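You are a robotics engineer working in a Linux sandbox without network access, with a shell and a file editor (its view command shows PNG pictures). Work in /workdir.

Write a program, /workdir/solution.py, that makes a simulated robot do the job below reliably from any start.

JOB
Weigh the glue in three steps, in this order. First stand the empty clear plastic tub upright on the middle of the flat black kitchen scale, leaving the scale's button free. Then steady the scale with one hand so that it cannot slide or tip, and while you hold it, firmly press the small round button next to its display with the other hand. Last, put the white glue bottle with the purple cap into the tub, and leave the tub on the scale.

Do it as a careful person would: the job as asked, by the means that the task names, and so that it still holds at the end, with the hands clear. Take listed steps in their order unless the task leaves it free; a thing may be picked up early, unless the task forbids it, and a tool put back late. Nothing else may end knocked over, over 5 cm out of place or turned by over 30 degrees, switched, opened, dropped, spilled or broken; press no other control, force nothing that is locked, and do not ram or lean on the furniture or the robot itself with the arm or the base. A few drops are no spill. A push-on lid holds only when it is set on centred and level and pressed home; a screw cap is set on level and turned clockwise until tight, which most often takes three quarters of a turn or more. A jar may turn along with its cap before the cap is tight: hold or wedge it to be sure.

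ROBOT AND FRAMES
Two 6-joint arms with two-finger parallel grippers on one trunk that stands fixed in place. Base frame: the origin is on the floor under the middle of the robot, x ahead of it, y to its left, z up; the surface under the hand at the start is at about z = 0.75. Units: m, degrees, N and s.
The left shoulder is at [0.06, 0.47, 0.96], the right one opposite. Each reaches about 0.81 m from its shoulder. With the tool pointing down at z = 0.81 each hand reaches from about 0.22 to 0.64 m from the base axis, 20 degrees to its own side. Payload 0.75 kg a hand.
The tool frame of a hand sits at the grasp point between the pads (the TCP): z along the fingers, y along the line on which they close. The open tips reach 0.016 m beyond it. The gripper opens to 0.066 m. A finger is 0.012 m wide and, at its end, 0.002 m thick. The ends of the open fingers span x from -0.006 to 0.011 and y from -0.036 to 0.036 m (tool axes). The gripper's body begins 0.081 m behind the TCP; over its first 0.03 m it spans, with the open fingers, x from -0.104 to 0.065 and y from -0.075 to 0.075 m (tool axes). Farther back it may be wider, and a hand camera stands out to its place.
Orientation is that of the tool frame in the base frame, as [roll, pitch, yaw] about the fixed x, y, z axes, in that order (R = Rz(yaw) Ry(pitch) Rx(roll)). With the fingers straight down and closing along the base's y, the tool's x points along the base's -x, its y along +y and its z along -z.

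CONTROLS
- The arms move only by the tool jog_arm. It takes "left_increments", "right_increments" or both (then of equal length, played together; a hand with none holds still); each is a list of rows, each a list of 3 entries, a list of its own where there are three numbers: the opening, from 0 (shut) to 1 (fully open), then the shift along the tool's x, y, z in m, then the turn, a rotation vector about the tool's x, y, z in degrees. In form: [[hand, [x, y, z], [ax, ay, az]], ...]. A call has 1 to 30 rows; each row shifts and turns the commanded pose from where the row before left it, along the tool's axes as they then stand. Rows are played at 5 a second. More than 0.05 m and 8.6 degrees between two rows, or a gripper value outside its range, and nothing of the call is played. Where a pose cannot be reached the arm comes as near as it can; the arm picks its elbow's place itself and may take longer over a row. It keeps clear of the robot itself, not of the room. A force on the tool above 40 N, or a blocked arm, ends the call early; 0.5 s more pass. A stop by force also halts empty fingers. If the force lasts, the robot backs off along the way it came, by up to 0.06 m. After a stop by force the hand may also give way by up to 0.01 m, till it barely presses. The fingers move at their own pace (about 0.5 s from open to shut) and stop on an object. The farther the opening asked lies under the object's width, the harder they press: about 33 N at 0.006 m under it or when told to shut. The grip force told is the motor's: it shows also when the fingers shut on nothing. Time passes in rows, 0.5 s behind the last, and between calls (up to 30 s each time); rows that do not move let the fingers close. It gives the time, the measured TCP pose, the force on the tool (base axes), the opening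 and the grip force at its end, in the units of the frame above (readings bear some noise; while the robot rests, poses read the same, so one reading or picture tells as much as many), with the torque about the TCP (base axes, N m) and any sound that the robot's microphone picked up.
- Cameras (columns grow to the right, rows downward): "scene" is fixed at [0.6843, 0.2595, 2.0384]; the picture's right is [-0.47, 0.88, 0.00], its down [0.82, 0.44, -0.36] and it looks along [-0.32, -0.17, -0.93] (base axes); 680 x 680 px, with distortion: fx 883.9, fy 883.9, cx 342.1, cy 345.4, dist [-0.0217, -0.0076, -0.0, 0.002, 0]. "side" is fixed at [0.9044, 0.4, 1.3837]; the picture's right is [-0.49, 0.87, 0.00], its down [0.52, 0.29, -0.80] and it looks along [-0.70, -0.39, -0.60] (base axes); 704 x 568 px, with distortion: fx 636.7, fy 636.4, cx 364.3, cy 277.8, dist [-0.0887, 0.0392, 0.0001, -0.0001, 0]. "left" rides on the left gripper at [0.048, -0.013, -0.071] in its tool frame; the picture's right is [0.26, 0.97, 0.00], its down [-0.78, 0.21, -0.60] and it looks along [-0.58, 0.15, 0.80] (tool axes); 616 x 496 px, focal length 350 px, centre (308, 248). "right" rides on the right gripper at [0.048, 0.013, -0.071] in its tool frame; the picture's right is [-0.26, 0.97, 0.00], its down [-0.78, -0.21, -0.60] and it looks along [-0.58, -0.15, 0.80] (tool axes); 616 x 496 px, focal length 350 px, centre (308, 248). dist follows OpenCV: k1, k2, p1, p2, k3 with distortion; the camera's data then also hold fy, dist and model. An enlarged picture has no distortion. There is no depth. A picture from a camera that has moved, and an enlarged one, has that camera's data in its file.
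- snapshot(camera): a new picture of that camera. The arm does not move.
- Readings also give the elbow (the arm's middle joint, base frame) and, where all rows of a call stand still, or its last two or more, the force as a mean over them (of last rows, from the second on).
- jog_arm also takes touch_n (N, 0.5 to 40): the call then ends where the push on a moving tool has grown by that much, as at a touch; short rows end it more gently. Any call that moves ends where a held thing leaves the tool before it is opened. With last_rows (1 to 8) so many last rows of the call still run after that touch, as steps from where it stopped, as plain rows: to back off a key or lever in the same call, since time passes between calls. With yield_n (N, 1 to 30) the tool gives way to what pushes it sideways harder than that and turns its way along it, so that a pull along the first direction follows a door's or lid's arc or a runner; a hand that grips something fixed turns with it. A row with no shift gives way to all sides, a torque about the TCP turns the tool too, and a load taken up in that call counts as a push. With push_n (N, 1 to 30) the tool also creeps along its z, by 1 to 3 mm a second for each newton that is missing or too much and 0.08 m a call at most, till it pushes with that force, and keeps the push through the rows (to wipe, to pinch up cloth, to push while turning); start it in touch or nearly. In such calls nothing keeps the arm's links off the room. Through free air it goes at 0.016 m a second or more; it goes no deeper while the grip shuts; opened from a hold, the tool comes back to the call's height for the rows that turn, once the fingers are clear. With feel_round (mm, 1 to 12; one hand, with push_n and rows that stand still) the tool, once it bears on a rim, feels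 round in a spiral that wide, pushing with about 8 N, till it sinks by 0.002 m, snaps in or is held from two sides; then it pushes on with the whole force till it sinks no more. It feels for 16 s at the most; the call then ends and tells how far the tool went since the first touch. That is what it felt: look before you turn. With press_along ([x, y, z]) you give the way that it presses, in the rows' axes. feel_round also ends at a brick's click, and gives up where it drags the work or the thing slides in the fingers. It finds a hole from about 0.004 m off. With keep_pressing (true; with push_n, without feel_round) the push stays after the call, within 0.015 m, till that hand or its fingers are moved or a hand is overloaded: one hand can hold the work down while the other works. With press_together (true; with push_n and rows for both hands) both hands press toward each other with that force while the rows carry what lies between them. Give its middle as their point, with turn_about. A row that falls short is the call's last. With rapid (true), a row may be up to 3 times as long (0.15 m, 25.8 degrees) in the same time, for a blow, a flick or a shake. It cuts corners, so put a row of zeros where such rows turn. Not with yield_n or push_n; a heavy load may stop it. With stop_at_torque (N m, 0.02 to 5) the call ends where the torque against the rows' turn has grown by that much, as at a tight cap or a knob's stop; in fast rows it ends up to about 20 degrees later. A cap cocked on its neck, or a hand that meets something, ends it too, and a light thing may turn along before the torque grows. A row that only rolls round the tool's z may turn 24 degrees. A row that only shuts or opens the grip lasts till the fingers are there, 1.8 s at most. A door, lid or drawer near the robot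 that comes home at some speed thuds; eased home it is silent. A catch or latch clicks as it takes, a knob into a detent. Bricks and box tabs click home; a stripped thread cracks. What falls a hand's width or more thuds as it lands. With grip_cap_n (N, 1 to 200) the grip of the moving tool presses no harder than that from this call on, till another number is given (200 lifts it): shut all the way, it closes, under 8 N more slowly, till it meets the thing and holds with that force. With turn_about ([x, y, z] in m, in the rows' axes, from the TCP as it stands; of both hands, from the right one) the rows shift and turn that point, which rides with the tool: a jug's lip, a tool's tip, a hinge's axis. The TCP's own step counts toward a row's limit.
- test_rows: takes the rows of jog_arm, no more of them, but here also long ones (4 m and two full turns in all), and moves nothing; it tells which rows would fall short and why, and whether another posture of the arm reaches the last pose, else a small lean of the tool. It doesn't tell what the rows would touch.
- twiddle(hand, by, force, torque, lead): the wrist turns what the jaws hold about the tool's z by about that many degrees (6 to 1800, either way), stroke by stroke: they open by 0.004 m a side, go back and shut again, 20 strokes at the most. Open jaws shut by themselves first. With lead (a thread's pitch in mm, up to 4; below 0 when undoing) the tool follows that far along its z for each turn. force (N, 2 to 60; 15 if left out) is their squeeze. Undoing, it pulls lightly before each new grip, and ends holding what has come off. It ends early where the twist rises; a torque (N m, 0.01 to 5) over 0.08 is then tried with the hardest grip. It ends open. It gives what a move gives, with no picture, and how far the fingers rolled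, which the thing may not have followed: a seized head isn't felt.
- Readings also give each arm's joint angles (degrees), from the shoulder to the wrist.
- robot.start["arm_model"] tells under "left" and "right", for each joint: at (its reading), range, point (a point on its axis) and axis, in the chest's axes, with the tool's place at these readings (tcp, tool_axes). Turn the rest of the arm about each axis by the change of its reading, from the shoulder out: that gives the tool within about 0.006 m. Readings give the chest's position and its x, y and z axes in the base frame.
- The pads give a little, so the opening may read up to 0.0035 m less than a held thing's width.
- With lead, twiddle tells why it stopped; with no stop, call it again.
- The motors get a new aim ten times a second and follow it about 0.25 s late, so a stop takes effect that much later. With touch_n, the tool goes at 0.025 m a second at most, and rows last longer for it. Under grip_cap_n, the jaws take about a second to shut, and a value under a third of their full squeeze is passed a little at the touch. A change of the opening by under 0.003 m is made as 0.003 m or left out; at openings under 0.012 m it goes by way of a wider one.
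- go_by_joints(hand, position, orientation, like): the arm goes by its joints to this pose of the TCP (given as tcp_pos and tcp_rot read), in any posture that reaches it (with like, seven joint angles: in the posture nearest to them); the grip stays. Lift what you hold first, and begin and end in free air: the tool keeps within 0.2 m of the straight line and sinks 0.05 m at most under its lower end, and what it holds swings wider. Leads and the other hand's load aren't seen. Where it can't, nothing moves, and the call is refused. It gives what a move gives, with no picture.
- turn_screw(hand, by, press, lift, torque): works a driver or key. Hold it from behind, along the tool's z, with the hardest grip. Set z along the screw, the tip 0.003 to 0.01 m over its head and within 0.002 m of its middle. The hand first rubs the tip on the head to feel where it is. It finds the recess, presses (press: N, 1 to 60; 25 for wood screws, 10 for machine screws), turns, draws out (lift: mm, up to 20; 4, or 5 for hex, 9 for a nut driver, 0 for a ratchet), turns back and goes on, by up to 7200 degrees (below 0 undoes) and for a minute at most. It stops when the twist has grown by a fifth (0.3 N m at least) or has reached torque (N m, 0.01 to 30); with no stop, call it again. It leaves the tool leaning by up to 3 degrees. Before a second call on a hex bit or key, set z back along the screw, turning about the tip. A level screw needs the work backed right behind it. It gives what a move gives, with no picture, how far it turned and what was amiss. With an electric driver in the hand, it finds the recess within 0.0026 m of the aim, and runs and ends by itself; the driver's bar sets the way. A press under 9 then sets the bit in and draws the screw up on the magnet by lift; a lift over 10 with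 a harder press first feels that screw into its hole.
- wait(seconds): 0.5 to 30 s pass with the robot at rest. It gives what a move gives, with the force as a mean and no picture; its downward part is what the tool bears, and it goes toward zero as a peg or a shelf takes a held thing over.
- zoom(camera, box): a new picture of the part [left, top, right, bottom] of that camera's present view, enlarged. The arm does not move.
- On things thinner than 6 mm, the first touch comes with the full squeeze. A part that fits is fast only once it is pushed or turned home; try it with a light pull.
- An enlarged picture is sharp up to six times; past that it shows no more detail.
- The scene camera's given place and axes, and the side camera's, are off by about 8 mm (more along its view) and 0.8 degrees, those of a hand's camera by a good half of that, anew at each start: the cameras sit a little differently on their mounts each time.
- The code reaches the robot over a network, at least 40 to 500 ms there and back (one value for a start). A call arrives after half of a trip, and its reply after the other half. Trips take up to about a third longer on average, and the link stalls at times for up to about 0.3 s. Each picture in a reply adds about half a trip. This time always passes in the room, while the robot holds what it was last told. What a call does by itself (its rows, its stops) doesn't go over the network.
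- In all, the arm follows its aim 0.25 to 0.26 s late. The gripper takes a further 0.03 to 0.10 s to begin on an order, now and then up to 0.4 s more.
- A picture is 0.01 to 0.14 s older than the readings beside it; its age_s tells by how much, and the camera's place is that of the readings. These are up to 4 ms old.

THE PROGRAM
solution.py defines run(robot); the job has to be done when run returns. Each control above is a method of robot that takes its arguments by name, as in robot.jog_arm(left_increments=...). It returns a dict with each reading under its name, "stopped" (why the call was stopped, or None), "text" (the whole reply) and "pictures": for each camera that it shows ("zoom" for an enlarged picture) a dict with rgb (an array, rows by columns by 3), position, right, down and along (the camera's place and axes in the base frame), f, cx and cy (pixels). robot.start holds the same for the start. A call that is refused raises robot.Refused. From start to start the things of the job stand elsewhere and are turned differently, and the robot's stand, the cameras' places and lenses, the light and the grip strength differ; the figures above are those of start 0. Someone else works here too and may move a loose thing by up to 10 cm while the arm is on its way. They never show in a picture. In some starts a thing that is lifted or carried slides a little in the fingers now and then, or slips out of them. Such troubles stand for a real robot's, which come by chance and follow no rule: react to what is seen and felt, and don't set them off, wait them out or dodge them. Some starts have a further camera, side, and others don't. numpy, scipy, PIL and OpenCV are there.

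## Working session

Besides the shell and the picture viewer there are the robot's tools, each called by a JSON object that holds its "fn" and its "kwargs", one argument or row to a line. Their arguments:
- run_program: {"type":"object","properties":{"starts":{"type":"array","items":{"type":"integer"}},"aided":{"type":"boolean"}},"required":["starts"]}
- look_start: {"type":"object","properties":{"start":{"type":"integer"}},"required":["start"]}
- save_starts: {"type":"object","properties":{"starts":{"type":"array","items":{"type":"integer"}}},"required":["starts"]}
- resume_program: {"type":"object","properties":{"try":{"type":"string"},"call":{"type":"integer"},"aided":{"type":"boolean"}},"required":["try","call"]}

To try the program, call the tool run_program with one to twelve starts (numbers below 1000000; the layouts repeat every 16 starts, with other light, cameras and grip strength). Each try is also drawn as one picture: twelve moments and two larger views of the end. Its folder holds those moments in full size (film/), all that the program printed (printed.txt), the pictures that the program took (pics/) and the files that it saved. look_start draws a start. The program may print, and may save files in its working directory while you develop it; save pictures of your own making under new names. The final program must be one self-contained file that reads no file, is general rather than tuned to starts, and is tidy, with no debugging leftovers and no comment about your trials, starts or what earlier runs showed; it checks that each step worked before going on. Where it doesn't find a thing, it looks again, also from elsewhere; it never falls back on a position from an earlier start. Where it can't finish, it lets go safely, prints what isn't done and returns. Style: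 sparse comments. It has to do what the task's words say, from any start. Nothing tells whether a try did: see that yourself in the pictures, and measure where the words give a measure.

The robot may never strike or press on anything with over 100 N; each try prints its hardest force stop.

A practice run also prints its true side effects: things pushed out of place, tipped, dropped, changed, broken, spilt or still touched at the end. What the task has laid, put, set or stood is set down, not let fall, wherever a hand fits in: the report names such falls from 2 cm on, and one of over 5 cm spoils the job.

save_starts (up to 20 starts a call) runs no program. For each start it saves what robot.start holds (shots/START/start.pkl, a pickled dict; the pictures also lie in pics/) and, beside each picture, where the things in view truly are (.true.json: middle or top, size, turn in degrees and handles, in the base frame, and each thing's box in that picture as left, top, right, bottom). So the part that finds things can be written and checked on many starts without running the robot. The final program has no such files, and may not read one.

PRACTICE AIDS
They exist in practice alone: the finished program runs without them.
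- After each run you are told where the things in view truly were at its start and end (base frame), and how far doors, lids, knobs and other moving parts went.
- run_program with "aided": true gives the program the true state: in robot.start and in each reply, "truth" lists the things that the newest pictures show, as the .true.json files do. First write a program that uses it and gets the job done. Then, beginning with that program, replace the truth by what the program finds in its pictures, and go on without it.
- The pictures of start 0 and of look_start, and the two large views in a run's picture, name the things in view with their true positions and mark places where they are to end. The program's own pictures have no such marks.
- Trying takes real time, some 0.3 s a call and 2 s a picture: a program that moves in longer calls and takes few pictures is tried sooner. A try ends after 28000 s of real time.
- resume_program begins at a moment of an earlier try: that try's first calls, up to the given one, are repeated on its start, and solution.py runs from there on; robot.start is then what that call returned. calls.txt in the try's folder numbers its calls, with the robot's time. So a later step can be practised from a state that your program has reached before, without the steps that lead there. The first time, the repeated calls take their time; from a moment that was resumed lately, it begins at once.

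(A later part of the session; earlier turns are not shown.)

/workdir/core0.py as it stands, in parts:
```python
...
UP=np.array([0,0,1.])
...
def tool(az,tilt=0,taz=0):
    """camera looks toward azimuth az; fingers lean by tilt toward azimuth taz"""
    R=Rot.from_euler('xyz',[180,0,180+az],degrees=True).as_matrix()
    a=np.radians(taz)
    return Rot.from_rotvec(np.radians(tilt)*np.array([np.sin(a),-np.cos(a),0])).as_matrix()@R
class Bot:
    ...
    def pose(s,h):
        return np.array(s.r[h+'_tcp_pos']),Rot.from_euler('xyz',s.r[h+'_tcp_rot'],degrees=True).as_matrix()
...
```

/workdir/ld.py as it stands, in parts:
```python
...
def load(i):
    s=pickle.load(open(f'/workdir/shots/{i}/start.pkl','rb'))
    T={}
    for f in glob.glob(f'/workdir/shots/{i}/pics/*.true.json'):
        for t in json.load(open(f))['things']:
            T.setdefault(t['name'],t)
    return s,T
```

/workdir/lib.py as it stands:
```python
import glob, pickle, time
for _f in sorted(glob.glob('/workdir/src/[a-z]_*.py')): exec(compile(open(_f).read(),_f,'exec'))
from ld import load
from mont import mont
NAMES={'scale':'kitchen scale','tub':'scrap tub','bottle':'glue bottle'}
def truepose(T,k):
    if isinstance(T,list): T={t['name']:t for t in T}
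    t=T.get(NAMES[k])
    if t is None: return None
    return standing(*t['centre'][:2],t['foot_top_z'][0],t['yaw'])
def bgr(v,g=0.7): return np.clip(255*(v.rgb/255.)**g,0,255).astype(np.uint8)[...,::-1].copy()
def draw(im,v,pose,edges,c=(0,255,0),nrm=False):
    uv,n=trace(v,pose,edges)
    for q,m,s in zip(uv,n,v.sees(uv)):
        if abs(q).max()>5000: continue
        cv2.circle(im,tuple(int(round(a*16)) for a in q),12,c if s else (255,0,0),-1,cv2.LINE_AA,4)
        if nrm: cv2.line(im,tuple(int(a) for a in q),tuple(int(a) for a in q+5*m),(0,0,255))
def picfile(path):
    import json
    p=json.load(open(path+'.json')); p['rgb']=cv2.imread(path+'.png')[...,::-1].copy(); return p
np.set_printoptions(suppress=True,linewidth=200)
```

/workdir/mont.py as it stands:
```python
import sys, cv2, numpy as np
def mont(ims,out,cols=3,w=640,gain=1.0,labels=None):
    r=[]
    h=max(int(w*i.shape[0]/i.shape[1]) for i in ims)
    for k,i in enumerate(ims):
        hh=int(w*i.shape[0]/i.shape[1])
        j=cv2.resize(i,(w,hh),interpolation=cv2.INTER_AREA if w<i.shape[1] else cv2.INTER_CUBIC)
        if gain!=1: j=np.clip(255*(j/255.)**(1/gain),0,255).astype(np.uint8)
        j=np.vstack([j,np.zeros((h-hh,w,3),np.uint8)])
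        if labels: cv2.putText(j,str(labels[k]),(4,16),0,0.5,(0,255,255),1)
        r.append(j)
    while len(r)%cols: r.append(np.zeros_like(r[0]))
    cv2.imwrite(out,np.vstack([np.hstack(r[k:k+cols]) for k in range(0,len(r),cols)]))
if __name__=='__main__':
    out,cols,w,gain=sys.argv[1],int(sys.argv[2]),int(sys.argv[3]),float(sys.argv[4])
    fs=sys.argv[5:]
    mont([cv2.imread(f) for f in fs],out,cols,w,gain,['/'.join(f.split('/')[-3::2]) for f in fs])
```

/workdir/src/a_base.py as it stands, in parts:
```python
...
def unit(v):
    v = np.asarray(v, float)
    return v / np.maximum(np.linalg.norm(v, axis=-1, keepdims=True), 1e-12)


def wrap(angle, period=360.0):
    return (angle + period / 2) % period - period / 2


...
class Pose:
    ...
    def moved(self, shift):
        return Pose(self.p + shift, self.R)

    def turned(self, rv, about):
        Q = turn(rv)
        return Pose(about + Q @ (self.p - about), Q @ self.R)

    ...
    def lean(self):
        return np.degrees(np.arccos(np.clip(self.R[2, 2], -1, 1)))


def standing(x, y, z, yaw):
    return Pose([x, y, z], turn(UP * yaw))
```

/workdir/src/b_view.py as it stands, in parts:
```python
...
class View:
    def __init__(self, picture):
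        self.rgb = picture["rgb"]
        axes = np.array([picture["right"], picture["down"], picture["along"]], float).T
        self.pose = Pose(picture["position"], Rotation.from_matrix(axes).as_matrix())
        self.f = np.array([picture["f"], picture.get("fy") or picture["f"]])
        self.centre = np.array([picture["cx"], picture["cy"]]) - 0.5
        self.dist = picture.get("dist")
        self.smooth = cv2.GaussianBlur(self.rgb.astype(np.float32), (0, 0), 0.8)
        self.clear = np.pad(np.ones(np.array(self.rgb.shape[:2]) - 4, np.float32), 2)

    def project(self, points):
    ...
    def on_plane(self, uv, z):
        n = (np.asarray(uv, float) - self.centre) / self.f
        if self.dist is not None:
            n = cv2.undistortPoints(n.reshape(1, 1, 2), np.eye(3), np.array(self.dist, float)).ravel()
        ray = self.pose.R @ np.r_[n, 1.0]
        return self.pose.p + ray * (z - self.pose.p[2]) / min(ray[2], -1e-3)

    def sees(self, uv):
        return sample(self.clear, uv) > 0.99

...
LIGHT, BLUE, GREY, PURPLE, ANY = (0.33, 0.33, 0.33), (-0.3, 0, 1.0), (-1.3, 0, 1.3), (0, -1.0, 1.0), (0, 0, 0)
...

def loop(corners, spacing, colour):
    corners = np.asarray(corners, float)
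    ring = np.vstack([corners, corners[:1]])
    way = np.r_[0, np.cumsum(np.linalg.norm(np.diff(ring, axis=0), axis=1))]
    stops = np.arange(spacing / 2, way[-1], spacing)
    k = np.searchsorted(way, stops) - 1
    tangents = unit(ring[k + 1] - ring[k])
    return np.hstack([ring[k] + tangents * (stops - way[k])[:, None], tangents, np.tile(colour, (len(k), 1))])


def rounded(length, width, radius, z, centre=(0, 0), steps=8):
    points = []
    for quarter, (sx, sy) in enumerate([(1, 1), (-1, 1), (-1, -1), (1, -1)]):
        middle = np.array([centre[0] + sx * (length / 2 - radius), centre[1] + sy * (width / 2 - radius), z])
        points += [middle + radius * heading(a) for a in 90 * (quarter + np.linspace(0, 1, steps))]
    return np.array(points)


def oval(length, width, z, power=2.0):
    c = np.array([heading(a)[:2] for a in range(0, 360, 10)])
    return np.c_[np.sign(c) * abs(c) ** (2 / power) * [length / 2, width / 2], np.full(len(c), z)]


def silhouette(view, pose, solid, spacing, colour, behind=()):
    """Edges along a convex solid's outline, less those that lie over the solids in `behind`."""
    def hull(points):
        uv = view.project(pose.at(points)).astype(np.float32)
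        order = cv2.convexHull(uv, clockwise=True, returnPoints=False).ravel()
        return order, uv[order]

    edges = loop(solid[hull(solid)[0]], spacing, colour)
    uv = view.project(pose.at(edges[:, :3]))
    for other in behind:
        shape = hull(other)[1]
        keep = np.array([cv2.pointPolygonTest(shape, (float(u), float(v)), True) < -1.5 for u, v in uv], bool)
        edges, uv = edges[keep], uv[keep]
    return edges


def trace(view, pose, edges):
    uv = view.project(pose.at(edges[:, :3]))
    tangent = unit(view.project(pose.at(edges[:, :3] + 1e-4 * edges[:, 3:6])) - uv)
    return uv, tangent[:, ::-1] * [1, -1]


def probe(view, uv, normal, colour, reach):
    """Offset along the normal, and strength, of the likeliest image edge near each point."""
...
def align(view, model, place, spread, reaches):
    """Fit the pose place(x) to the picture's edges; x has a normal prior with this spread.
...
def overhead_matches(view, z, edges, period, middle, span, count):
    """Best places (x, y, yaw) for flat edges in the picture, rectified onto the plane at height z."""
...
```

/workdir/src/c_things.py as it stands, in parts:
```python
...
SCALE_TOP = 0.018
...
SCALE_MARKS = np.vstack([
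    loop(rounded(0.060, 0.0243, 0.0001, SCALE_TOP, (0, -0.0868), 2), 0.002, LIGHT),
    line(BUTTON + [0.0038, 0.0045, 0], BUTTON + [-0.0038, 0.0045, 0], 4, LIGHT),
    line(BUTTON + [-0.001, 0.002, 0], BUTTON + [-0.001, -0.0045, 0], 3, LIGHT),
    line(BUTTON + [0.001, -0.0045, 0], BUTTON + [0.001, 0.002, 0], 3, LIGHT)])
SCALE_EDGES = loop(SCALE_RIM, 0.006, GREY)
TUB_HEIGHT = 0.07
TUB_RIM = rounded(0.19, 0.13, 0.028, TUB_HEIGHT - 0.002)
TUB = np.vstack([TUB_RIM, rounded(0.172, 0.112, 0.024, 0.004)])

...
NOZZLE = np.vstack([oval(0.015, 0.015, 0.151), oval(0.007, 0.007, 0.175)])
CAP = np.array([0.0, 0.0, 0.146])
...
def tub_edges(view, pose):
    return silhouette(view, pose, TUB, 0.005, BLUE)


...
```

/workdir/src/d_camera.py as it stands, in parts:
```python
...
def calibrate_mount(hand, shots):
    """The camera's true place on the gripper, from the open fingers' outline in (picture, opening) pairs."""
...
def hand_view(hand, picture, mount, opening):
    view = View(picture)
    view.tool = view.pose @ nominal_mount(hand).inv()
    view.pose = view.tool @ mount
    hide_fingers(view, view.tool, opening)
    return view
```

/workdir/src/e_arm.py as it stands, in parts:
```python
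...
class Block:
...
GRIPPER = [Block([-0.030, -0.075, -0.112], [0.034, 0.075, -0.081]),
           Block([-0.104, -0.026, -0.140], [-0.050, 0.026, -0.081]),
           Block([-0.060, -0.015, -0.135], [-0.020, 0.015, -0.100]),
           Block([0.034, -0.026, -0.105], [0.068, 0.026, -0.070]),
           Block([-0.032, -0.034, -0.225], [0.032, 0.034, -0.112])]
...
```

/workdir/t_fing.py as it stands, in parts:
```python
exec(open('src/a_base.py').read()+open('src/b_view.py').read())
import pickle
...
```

View /workdir/m0.png

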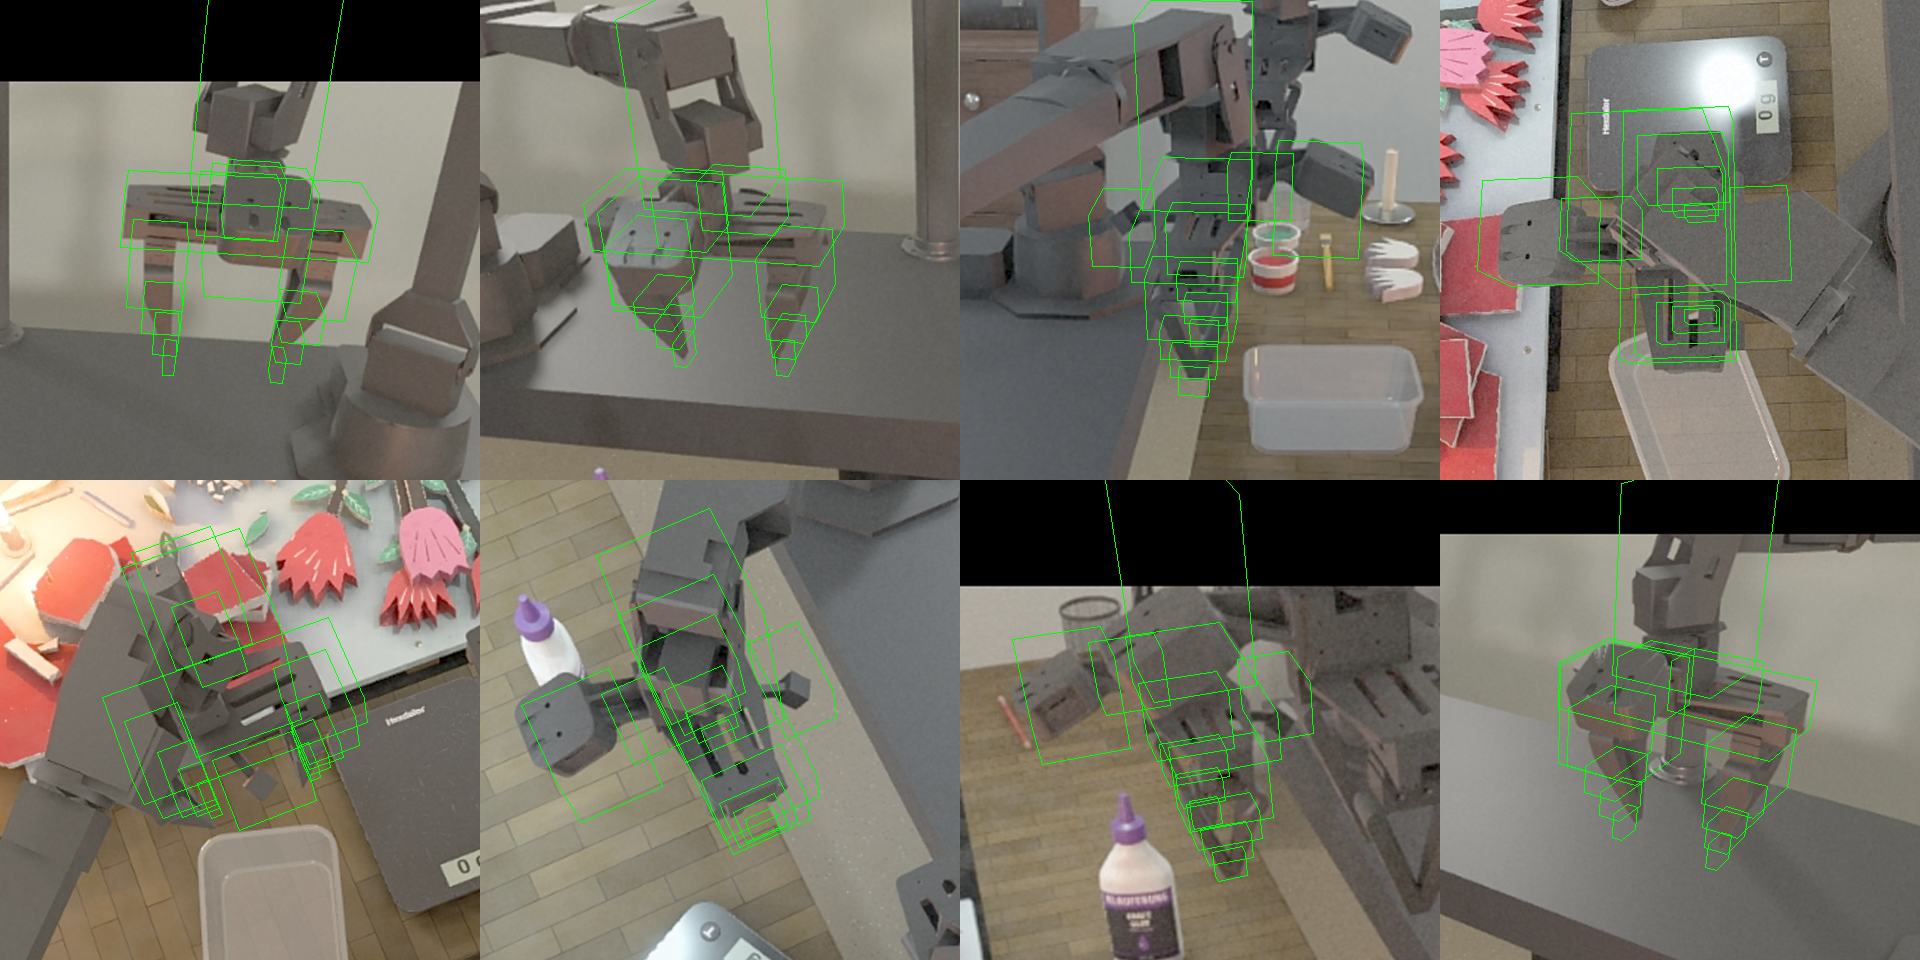

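```bash
cd /workdir; python3 - <<'E'
s=open('src/e_arm.py').read()
s=s.replace("Block([-0.104, -0.026, -0.140], [-0.050, 0.026, -0.081])","Block([-0.110, -0.026, -0.145], [-0.050, 0.026, -0.088])").replace("Block([0.034, -0.026, -0.105], [0.068, 0.026, -0.070])","Block([0.034, -0.022, -0.095], [0.066, 0.022, -0.066])")
open('src/e_arm.py','w').write(s)
s=open('src/b_view.py').read()
s=s.replace('''def loop(corners, spacing, colour):
    corners = np.asarray(corners, float)
    ring = np.vstack([corners, corners[:1]])
    way = np.r_[0, np.cumsum(np.linalg.norm(np.diff(ring, axis=0), axis=1))]
    stops = np.arange(spacing / 2, way[-1], spacing)
    k = np.searchsorted(way, stops) - 1
    tangents = unit(ring[k + 1] - ring[k])
    return np.hstack([ring[k] + tangents * (stops - way[k])[:, None], tangents, np.tile(colour, (len(k), 1))])
''','''def loop(corners, spacing, colour, eye=None):
    """Edges round a closed polygon, evenly spaced (as seen from the eye, if given)."""
    sides = np.roll(corners, -1, axis=0) - corners
    lengths = np.linalg.norm(sides if eye is None else np.cross(sides, unit(corners - eye)), axis=1)
    way = np.r_[0, np.cumsum(lengths)]
    stops = np.arange(spacing / 2, way[-1], spacing)
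    k = np.searchsorted(way, stops) - 1
    points = corners[k] + sides[k] * ((stops - way[k]) / lengths[k])[:, None]
    return np.hstack([points, unit(sides[k]), np.tile(colour, (len(k), 1))])
''')
s=s.replace('''    edges = loop(solid[hull(solid)[0]], spacing, colour)
    uv = view.project(pose.at(edges[:, :3]))
    for other in behind:
        shape = hull(other)[1]
        keep = np.array([cv2.pointPolygonTest(shape, (float(u), float(v)), True) < -1.5 for u, v in uv], bool)
        edges, uv = edges[keep], uv[keep]
    return edges
''','''    edges = loop(solid[hull(solid)[0]], spacing, colour, pose.inv().at(view.pose.p))
    for other in behind:
        shape = hull(other)[1]
        outward = unit(np.roll(shape, -1, axis=0) - shape)[:, ::-1] * [-1, 1]
        offsets = view.project(pose.at(edges[:, :3]))[:, None] - shape
        edges = edges[(offsets * outward).sum(2).max(1) > 0]
    return edges
''')
s=s.replace('''        self.dist = picture.get("dist")
''','''        self.dist = picture.get("dist")
        self.pivot, self.play = self.pose.p, 0.01
''')
open('src/b_view.py','w').write(s)
s=open('src/c_things.py').read()
s=s.replace("TUB = np.vstack([TUB_RIM, rounded(0.172, 0.112, 0.024, 0.004)])","TUB_LIP = np.vstack([TUB_RIM, TUB_RIM - [0, 0, 0.002]])\nTUB_WALL = np.vstack([rounded(0.183, 0.123, 0.025, 0.066), rounded(0.172, 0.112, 0.024, 0.004)])")
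s=s.replace("    return silhouette(view, pose, TUB, 0.005, BLUE)","    return np.vstack([silhouette(view, pose, TUB_LIP, 0.005, BLUE, [TUB_WALL]),\n                      silhouette(view, pose, TUB_WALL, 0.005, BLUE, [TUB_LIP])])")
s+='''def cap_spots(view):
    r, g, b = np.moveaxis(np.log(view.smooth + 6), 2, 0)
    mask = ((b - g > 0.28) & (b - r > -0.12) & (r - g > 0.1) & (view.clear > 0)).astype(np.uint8)
    _, _, stats, centres = cv2.connectedComponentsWithStats(cv2.morphologyEx(mask, cv2.MORPH_OPEN, np.ones((3, 3))))
    return sorted(zip(stats[1:, cv2.CC_STAT_AREA], centres[1:]), key=lambda spot: -spot[0])


def scale_guesses(view, near, span):
    edges = np.vstack([SCALE_MARKS, SCALE_EDGES])
    return [g.moved(UP * near[2]) for g in overhead_matches(view, near[2] + SCALE_TOP, edges, 360, near, span, 3)]


def tub_guesses(view, near, span):
    edges = loop(TUB_RIM, 0.004, BLUE)
    return [g.moved(UP * near[2]) for g in overhead_matches(view, near[2] + TUB_HEIGHT, edges, 180, near, span, 4)]


def bottle_guesses(view, near, span):
    guesses = []
    for area, uv in cap_spots(view):
        cap = view.on_plane(uv, near[2] + CAP[2])
        size = np.sqrt(area) * np.linalg.norm(cap - view.pose.p) / view.f[0]
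        if 0.015 < size < 0.05 and (abs(cap - near)[:2] < span).all():
            guesses += [standing(cap[0], cap[1], near[2], yaw) for yaw in range(0, 180, 30)]
    return guesses[:18]


class Thing:
    def __init__(self, name, edges, guesses, height, period):
        self.name, self.edges, self.guesses, self.period = name, edges, guesses, period
        self.middle = UP * height / 2

    def fit(self, view, guess, slack=0.012, tip=0.01, rise=0.008):
        """Refine a guess that may be off by `slack` sideways, `rise` in height and `tip` degrees of lean."""
        middle = guess.at(self.middle)

        def place(x):
            return guess.turned(x[3:6], middle).moved(x[:3]).turned([x[6], x[7], 0], view.pivot)

        pixels = view.f[0] / np.linalg.norm(middle - view.pose.p)
        reaches = np.clip(pixels * np.geomspace(slack, 0.0006, 8), 1.5, 40)
        x, found, seen = align(view, self.edges, place, [slack, slack, rise, tip, tip, 12, view.play, view.play], reaches)
        return Sighting(place(x), found, seen)

    def search(self, view, near, span):
        return max((self.fit(view, guess) for guess in self.guesses(view, near, span)),
                   key=lambda s: s.merit, default=Sighting(Pose(), 0.0, 0.0))


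class Sighting:
    def __init__(self, pose, found, seen):
        self.pose, self.found, self.seen = pose, found, seen
        self.merit = found * min(seen / 0.5, 1.0) ** 0.5


SCALE = Thing("scale", scale_edges, scale_guesses, SCALE_TOP, 360)
TUB = Thing("tub", tub_edges, tub_guesses, TUB_HEIGHT, 180)
BOTTLE = Thing("glue bottle", bottle_edges, bottle_guesses, 0.175, 180)


'''
open('src/c_things.py','w').write(s)
s=open('src/d_camera.py').read()
s=s.replace("    view.pose = view.tool @ mount\n","    view.pose = view.tool @ mount\n    view.pivot, view.play = view.tool.p, 2.5\n")
open('src/d_camera.py','w').write(s)
E
cat > t4.py <<'E'
exec(open('lib.py').read())
from scipy.optimize import least_squares, minimize
# gather views for shape fitting
D={'tub':[],'bottle':[]}
s,T=load(0)
for k,n in [(1,'tub'),(4,'tub'),(3,'bottle'),(6,'bottle')]:
    v=View(picfile(f'runs/002_start0/pics/00{k}_zoom')); D[n].append((v,truepose(T,n)))
for i in range(40):
    s,T=load(i)
    for h,n in(('left','tub'),('right','bottle')):
        m,q=calibrate_mount(h,[(s['pictures'][h],.066)])
        D[n].append((hand_view(h,s['pictures'][h],m,.066),truepose(T,n)))
    if i<14:
        for n in D: D[n].append((View(s['pictures']['side']),truepose(T,n)))
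out={}
for n,th in(('tub',TUB),('bottle',BOTTLE)):
    keep=[]
    for v,P in D[n]:
        g=th.search(v,P.p,(.05,.05))
        if g.found>0.55 and g.seen>0.8: keep.append((v,g.pose,P))
    print(n,len(keep),len(D[n])); out[n]=keep
pickle.dump([(n,[(v.__dict__|{'pose':(v.pose.p,v.pose.R),'tool':None,'smooth':None},(a.p,a.R),(b.p,b.R)) for v,a,b in k]) for n,k in out.items()],open('shape.pkl','wb'))
E
time python3 t4.py
cat > t5.py <<'E'
exec(open('lib.py').read())
from scipy.optimize import minimize
D={}
for n,k in pickle.load(open('shape.pkl','rb')):
    D[n]=[]
    for d,a,b in k:
        v=View.__new__(View); v.__dict__=d; v.pose=Pose(*v.pose); v.smooth=cv2.GaussianBlur(v.rgb.astype(np.float32),(0,0),0.8); D[n].append([v,Pose(*a),Pose(*b)])
def settub(m):
    global TUB_RIM,TUB_LIP,TUB_WALL
    r,z0,z1,wt,wb,rb,zb,wf=m/1000
    TUB_LIP=np.vstack([rounded(.19,.13,r,z0),rounded(.19,.13,r,z1)])
    TUB_WALL=np.vstack([rounded(.19-2*wt,.13-2*wt,r-wt,z1),rounded(.19-2*wb,.13-2*wb,rb,zb),rounded(.19-2*wf,.13-2*wf,rb-(wf-wb),0)])
def setbot(m):
    global BOTTLE_BODY,COLLAR,NOZZLE
    a0,z0,z1,a2,b2,z2,dn,zn,dc,zc,d0,d1,pw=m/1000; pw*=100
    BOTTLE_BODY=np.vstack([oval(.066-a0,.042-a0,0,pw),oval(.066,.042,z0,pw),oval(.066,.042,z1,pw),oval(a2,b2,z2,pw),oval(dn,dn,zn)])
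    COLLAR=np.vstack([oval(dc,dc,zn),oval(dc,dc,zc)]); NOZZLE=np.vstack([oval(d0,d0,zc),oval(d1,d1,.175)])
ims=[]
for n,th,setm,m in(('tub',TUB,settub,np.array([28,69,66,3.5,9,24,4,13.])),('bottle',BOTTLE,setbot,np.array([6,6,95,60,39,103,25,133,29.5,150,15,6,26.]))):
    data=D[n][:32]
    for it in range(5):
        setm(m)
        for d in data: g=th.fit(d[0],d[1],0.003,0.5); d[1]=g.pose; d[3:]=[g.found]
        print(n,np.round(m,1),np.round(np.mean([d[3] for d in data]),3))
        def cost(mm):
            setm(mm); c=0
            for j,(v,P,_,_) in enumerate(data):
                e=th.edges(v,P); uv,nr=trace(v,P,e); ok=v.sees(uv); px=v.f[0]/np.linalg.norm(P.p-v.pose.p)/1000
                o,st=probe(v,uv[ok],nr[ok],e[ok,6:],max(3*px,2)); c+=np.mean(1-np.clip((st-.04)/.1,0,1)/(1+(o/max(px*.7,.6))**2))*(5 if j<2 else 1)
            return c
        c0=cost(m)
        for k in range(len(m)):
            for step in(2,-2,.7,-.7,.25,-.25):
                while True:
                    mm=m.copy(); mm[k]+=step; c=cost(mm)
                    if c<c0-1e-3: m,c0=mm,c
                    else: break
    setm(m); print(np.round(m,1))
    print('yaw err',np.round([wrap(d[1].yaw-d[2].yaw,180) for d in data]), 'dz',np.round([(d[1].p[2]-.75)*1000 for d in data]))
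    for v,P,_,_ in data[:4]:
        im=bgr(v); c=v.project(P.at(th.middle)); r=0.125*v.f[0]/np.linalg.norm(P.at(th.middle)-v.pose.p); k=240/r
        im=cv2.warpAffine(im,np.array([[k,0,240-k*c[0]],[0,k,240-k*c[1]]]),(480,480),flags=cv2.INTER_CUBIC)
        for q in (trace(v,P,th.edges(v,P))[0]-c)*k+240: cv2.circle(im,tuple(int(round(a)) for a in q),1,(0,255,0),-1)
        ims.append(im)
mont(ims,'m0.png',4,480)
E
time python3 t5.py
```

```text
tub 46 56
bottle 32 56
tub [28.  69.  66.   3.5  9.  24.   4.  13. ] 0.954
tub [26.7 69.  67.2  3.5  9.  22.7  4.  15. ] 0.976
tub [26.4 69.  67.4  3.5  9.  22.4  4.  15. ] 0.978
tub [26.4 69.  67.4  3.8  9.  22.2  4.  15. ] 0.979
tub [26.2 69.  67.7  3.8  9.  22.2  4.  15. ] 0.98
[26.2 69.  67.7  3.8  9.  22.2  4.  15. ]
yaw err [ 0.  1.  1. -1.  0. -2. -0. -0. -2.  0. -1.  0.  1.  0.  2. -0.  2. -1.  0. -0.  0. -0. -1.  1. -1.  0.  0.  1.  3.  0. -2.  2.] dz [  0.   6.   8. -14.  -4.  -6.   2.  -7.   1.  13.   2.  -1.  -2.   8.  -2.   9.  -2.  -3.  -1.   3.   4.  -8.   1.   2.   2.   6.  -7.  -4.   5. -12.  -1.   0.]
bottle [  6.    6.   95.   60.   39.  103.   25.  133.   29.5 150.   15.    6.   26. ] 0.834
bottle [  6.    5.8  94.8  58.7  40.  102.3  19.  133.   29.2 149.4  17.2   6.2  26.2] 0.864
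bottle [  6.    5.8  94.8  59.9  39.7 102.3  19.  133.   29.2 148.7  17.5   6.5  26.2] 0.881
bottle [  6.    5.8  94.8  59.9  40.  102.   20.  133.   29.2 148.2  17.2   6.5  26.2] 0.889
bottle [  6.    5.8  94.5  59.9  40.  102.   20.  133.   29.2 148.   17.    6.5  26.2] 0.892
[  6.    5.5  94.5  59.9  39.7 102.   20.2 133.   29.2 148.   17.    6.5  26.2]
yaw err [ 3. -2.  2. -2.  0. -2.  3.  7.  1.  1. 15. 60.  5. -0.  1. -2.  2. -2. -1.  0. -2.  5.  3.  1.  0. -1.  5. -3.  0.  4.  0.  6.] dz [ 11.  -5.   7. -10.  -7. -10.  -7.   2.  -2.  -5.  -8.  -0. -10.   2.  -6.  -7.  -6.  -2.  -9.  -4.  -6.   4.  -9.  -2.  -6.  -1.   6.  -4.  -9. -10.  -3. -10.]
real	0m36.993s
user	0m33.409s
sys	0m4.178s

real	1m2.528s
user	1m1.633s
sys	0m0.277s
```

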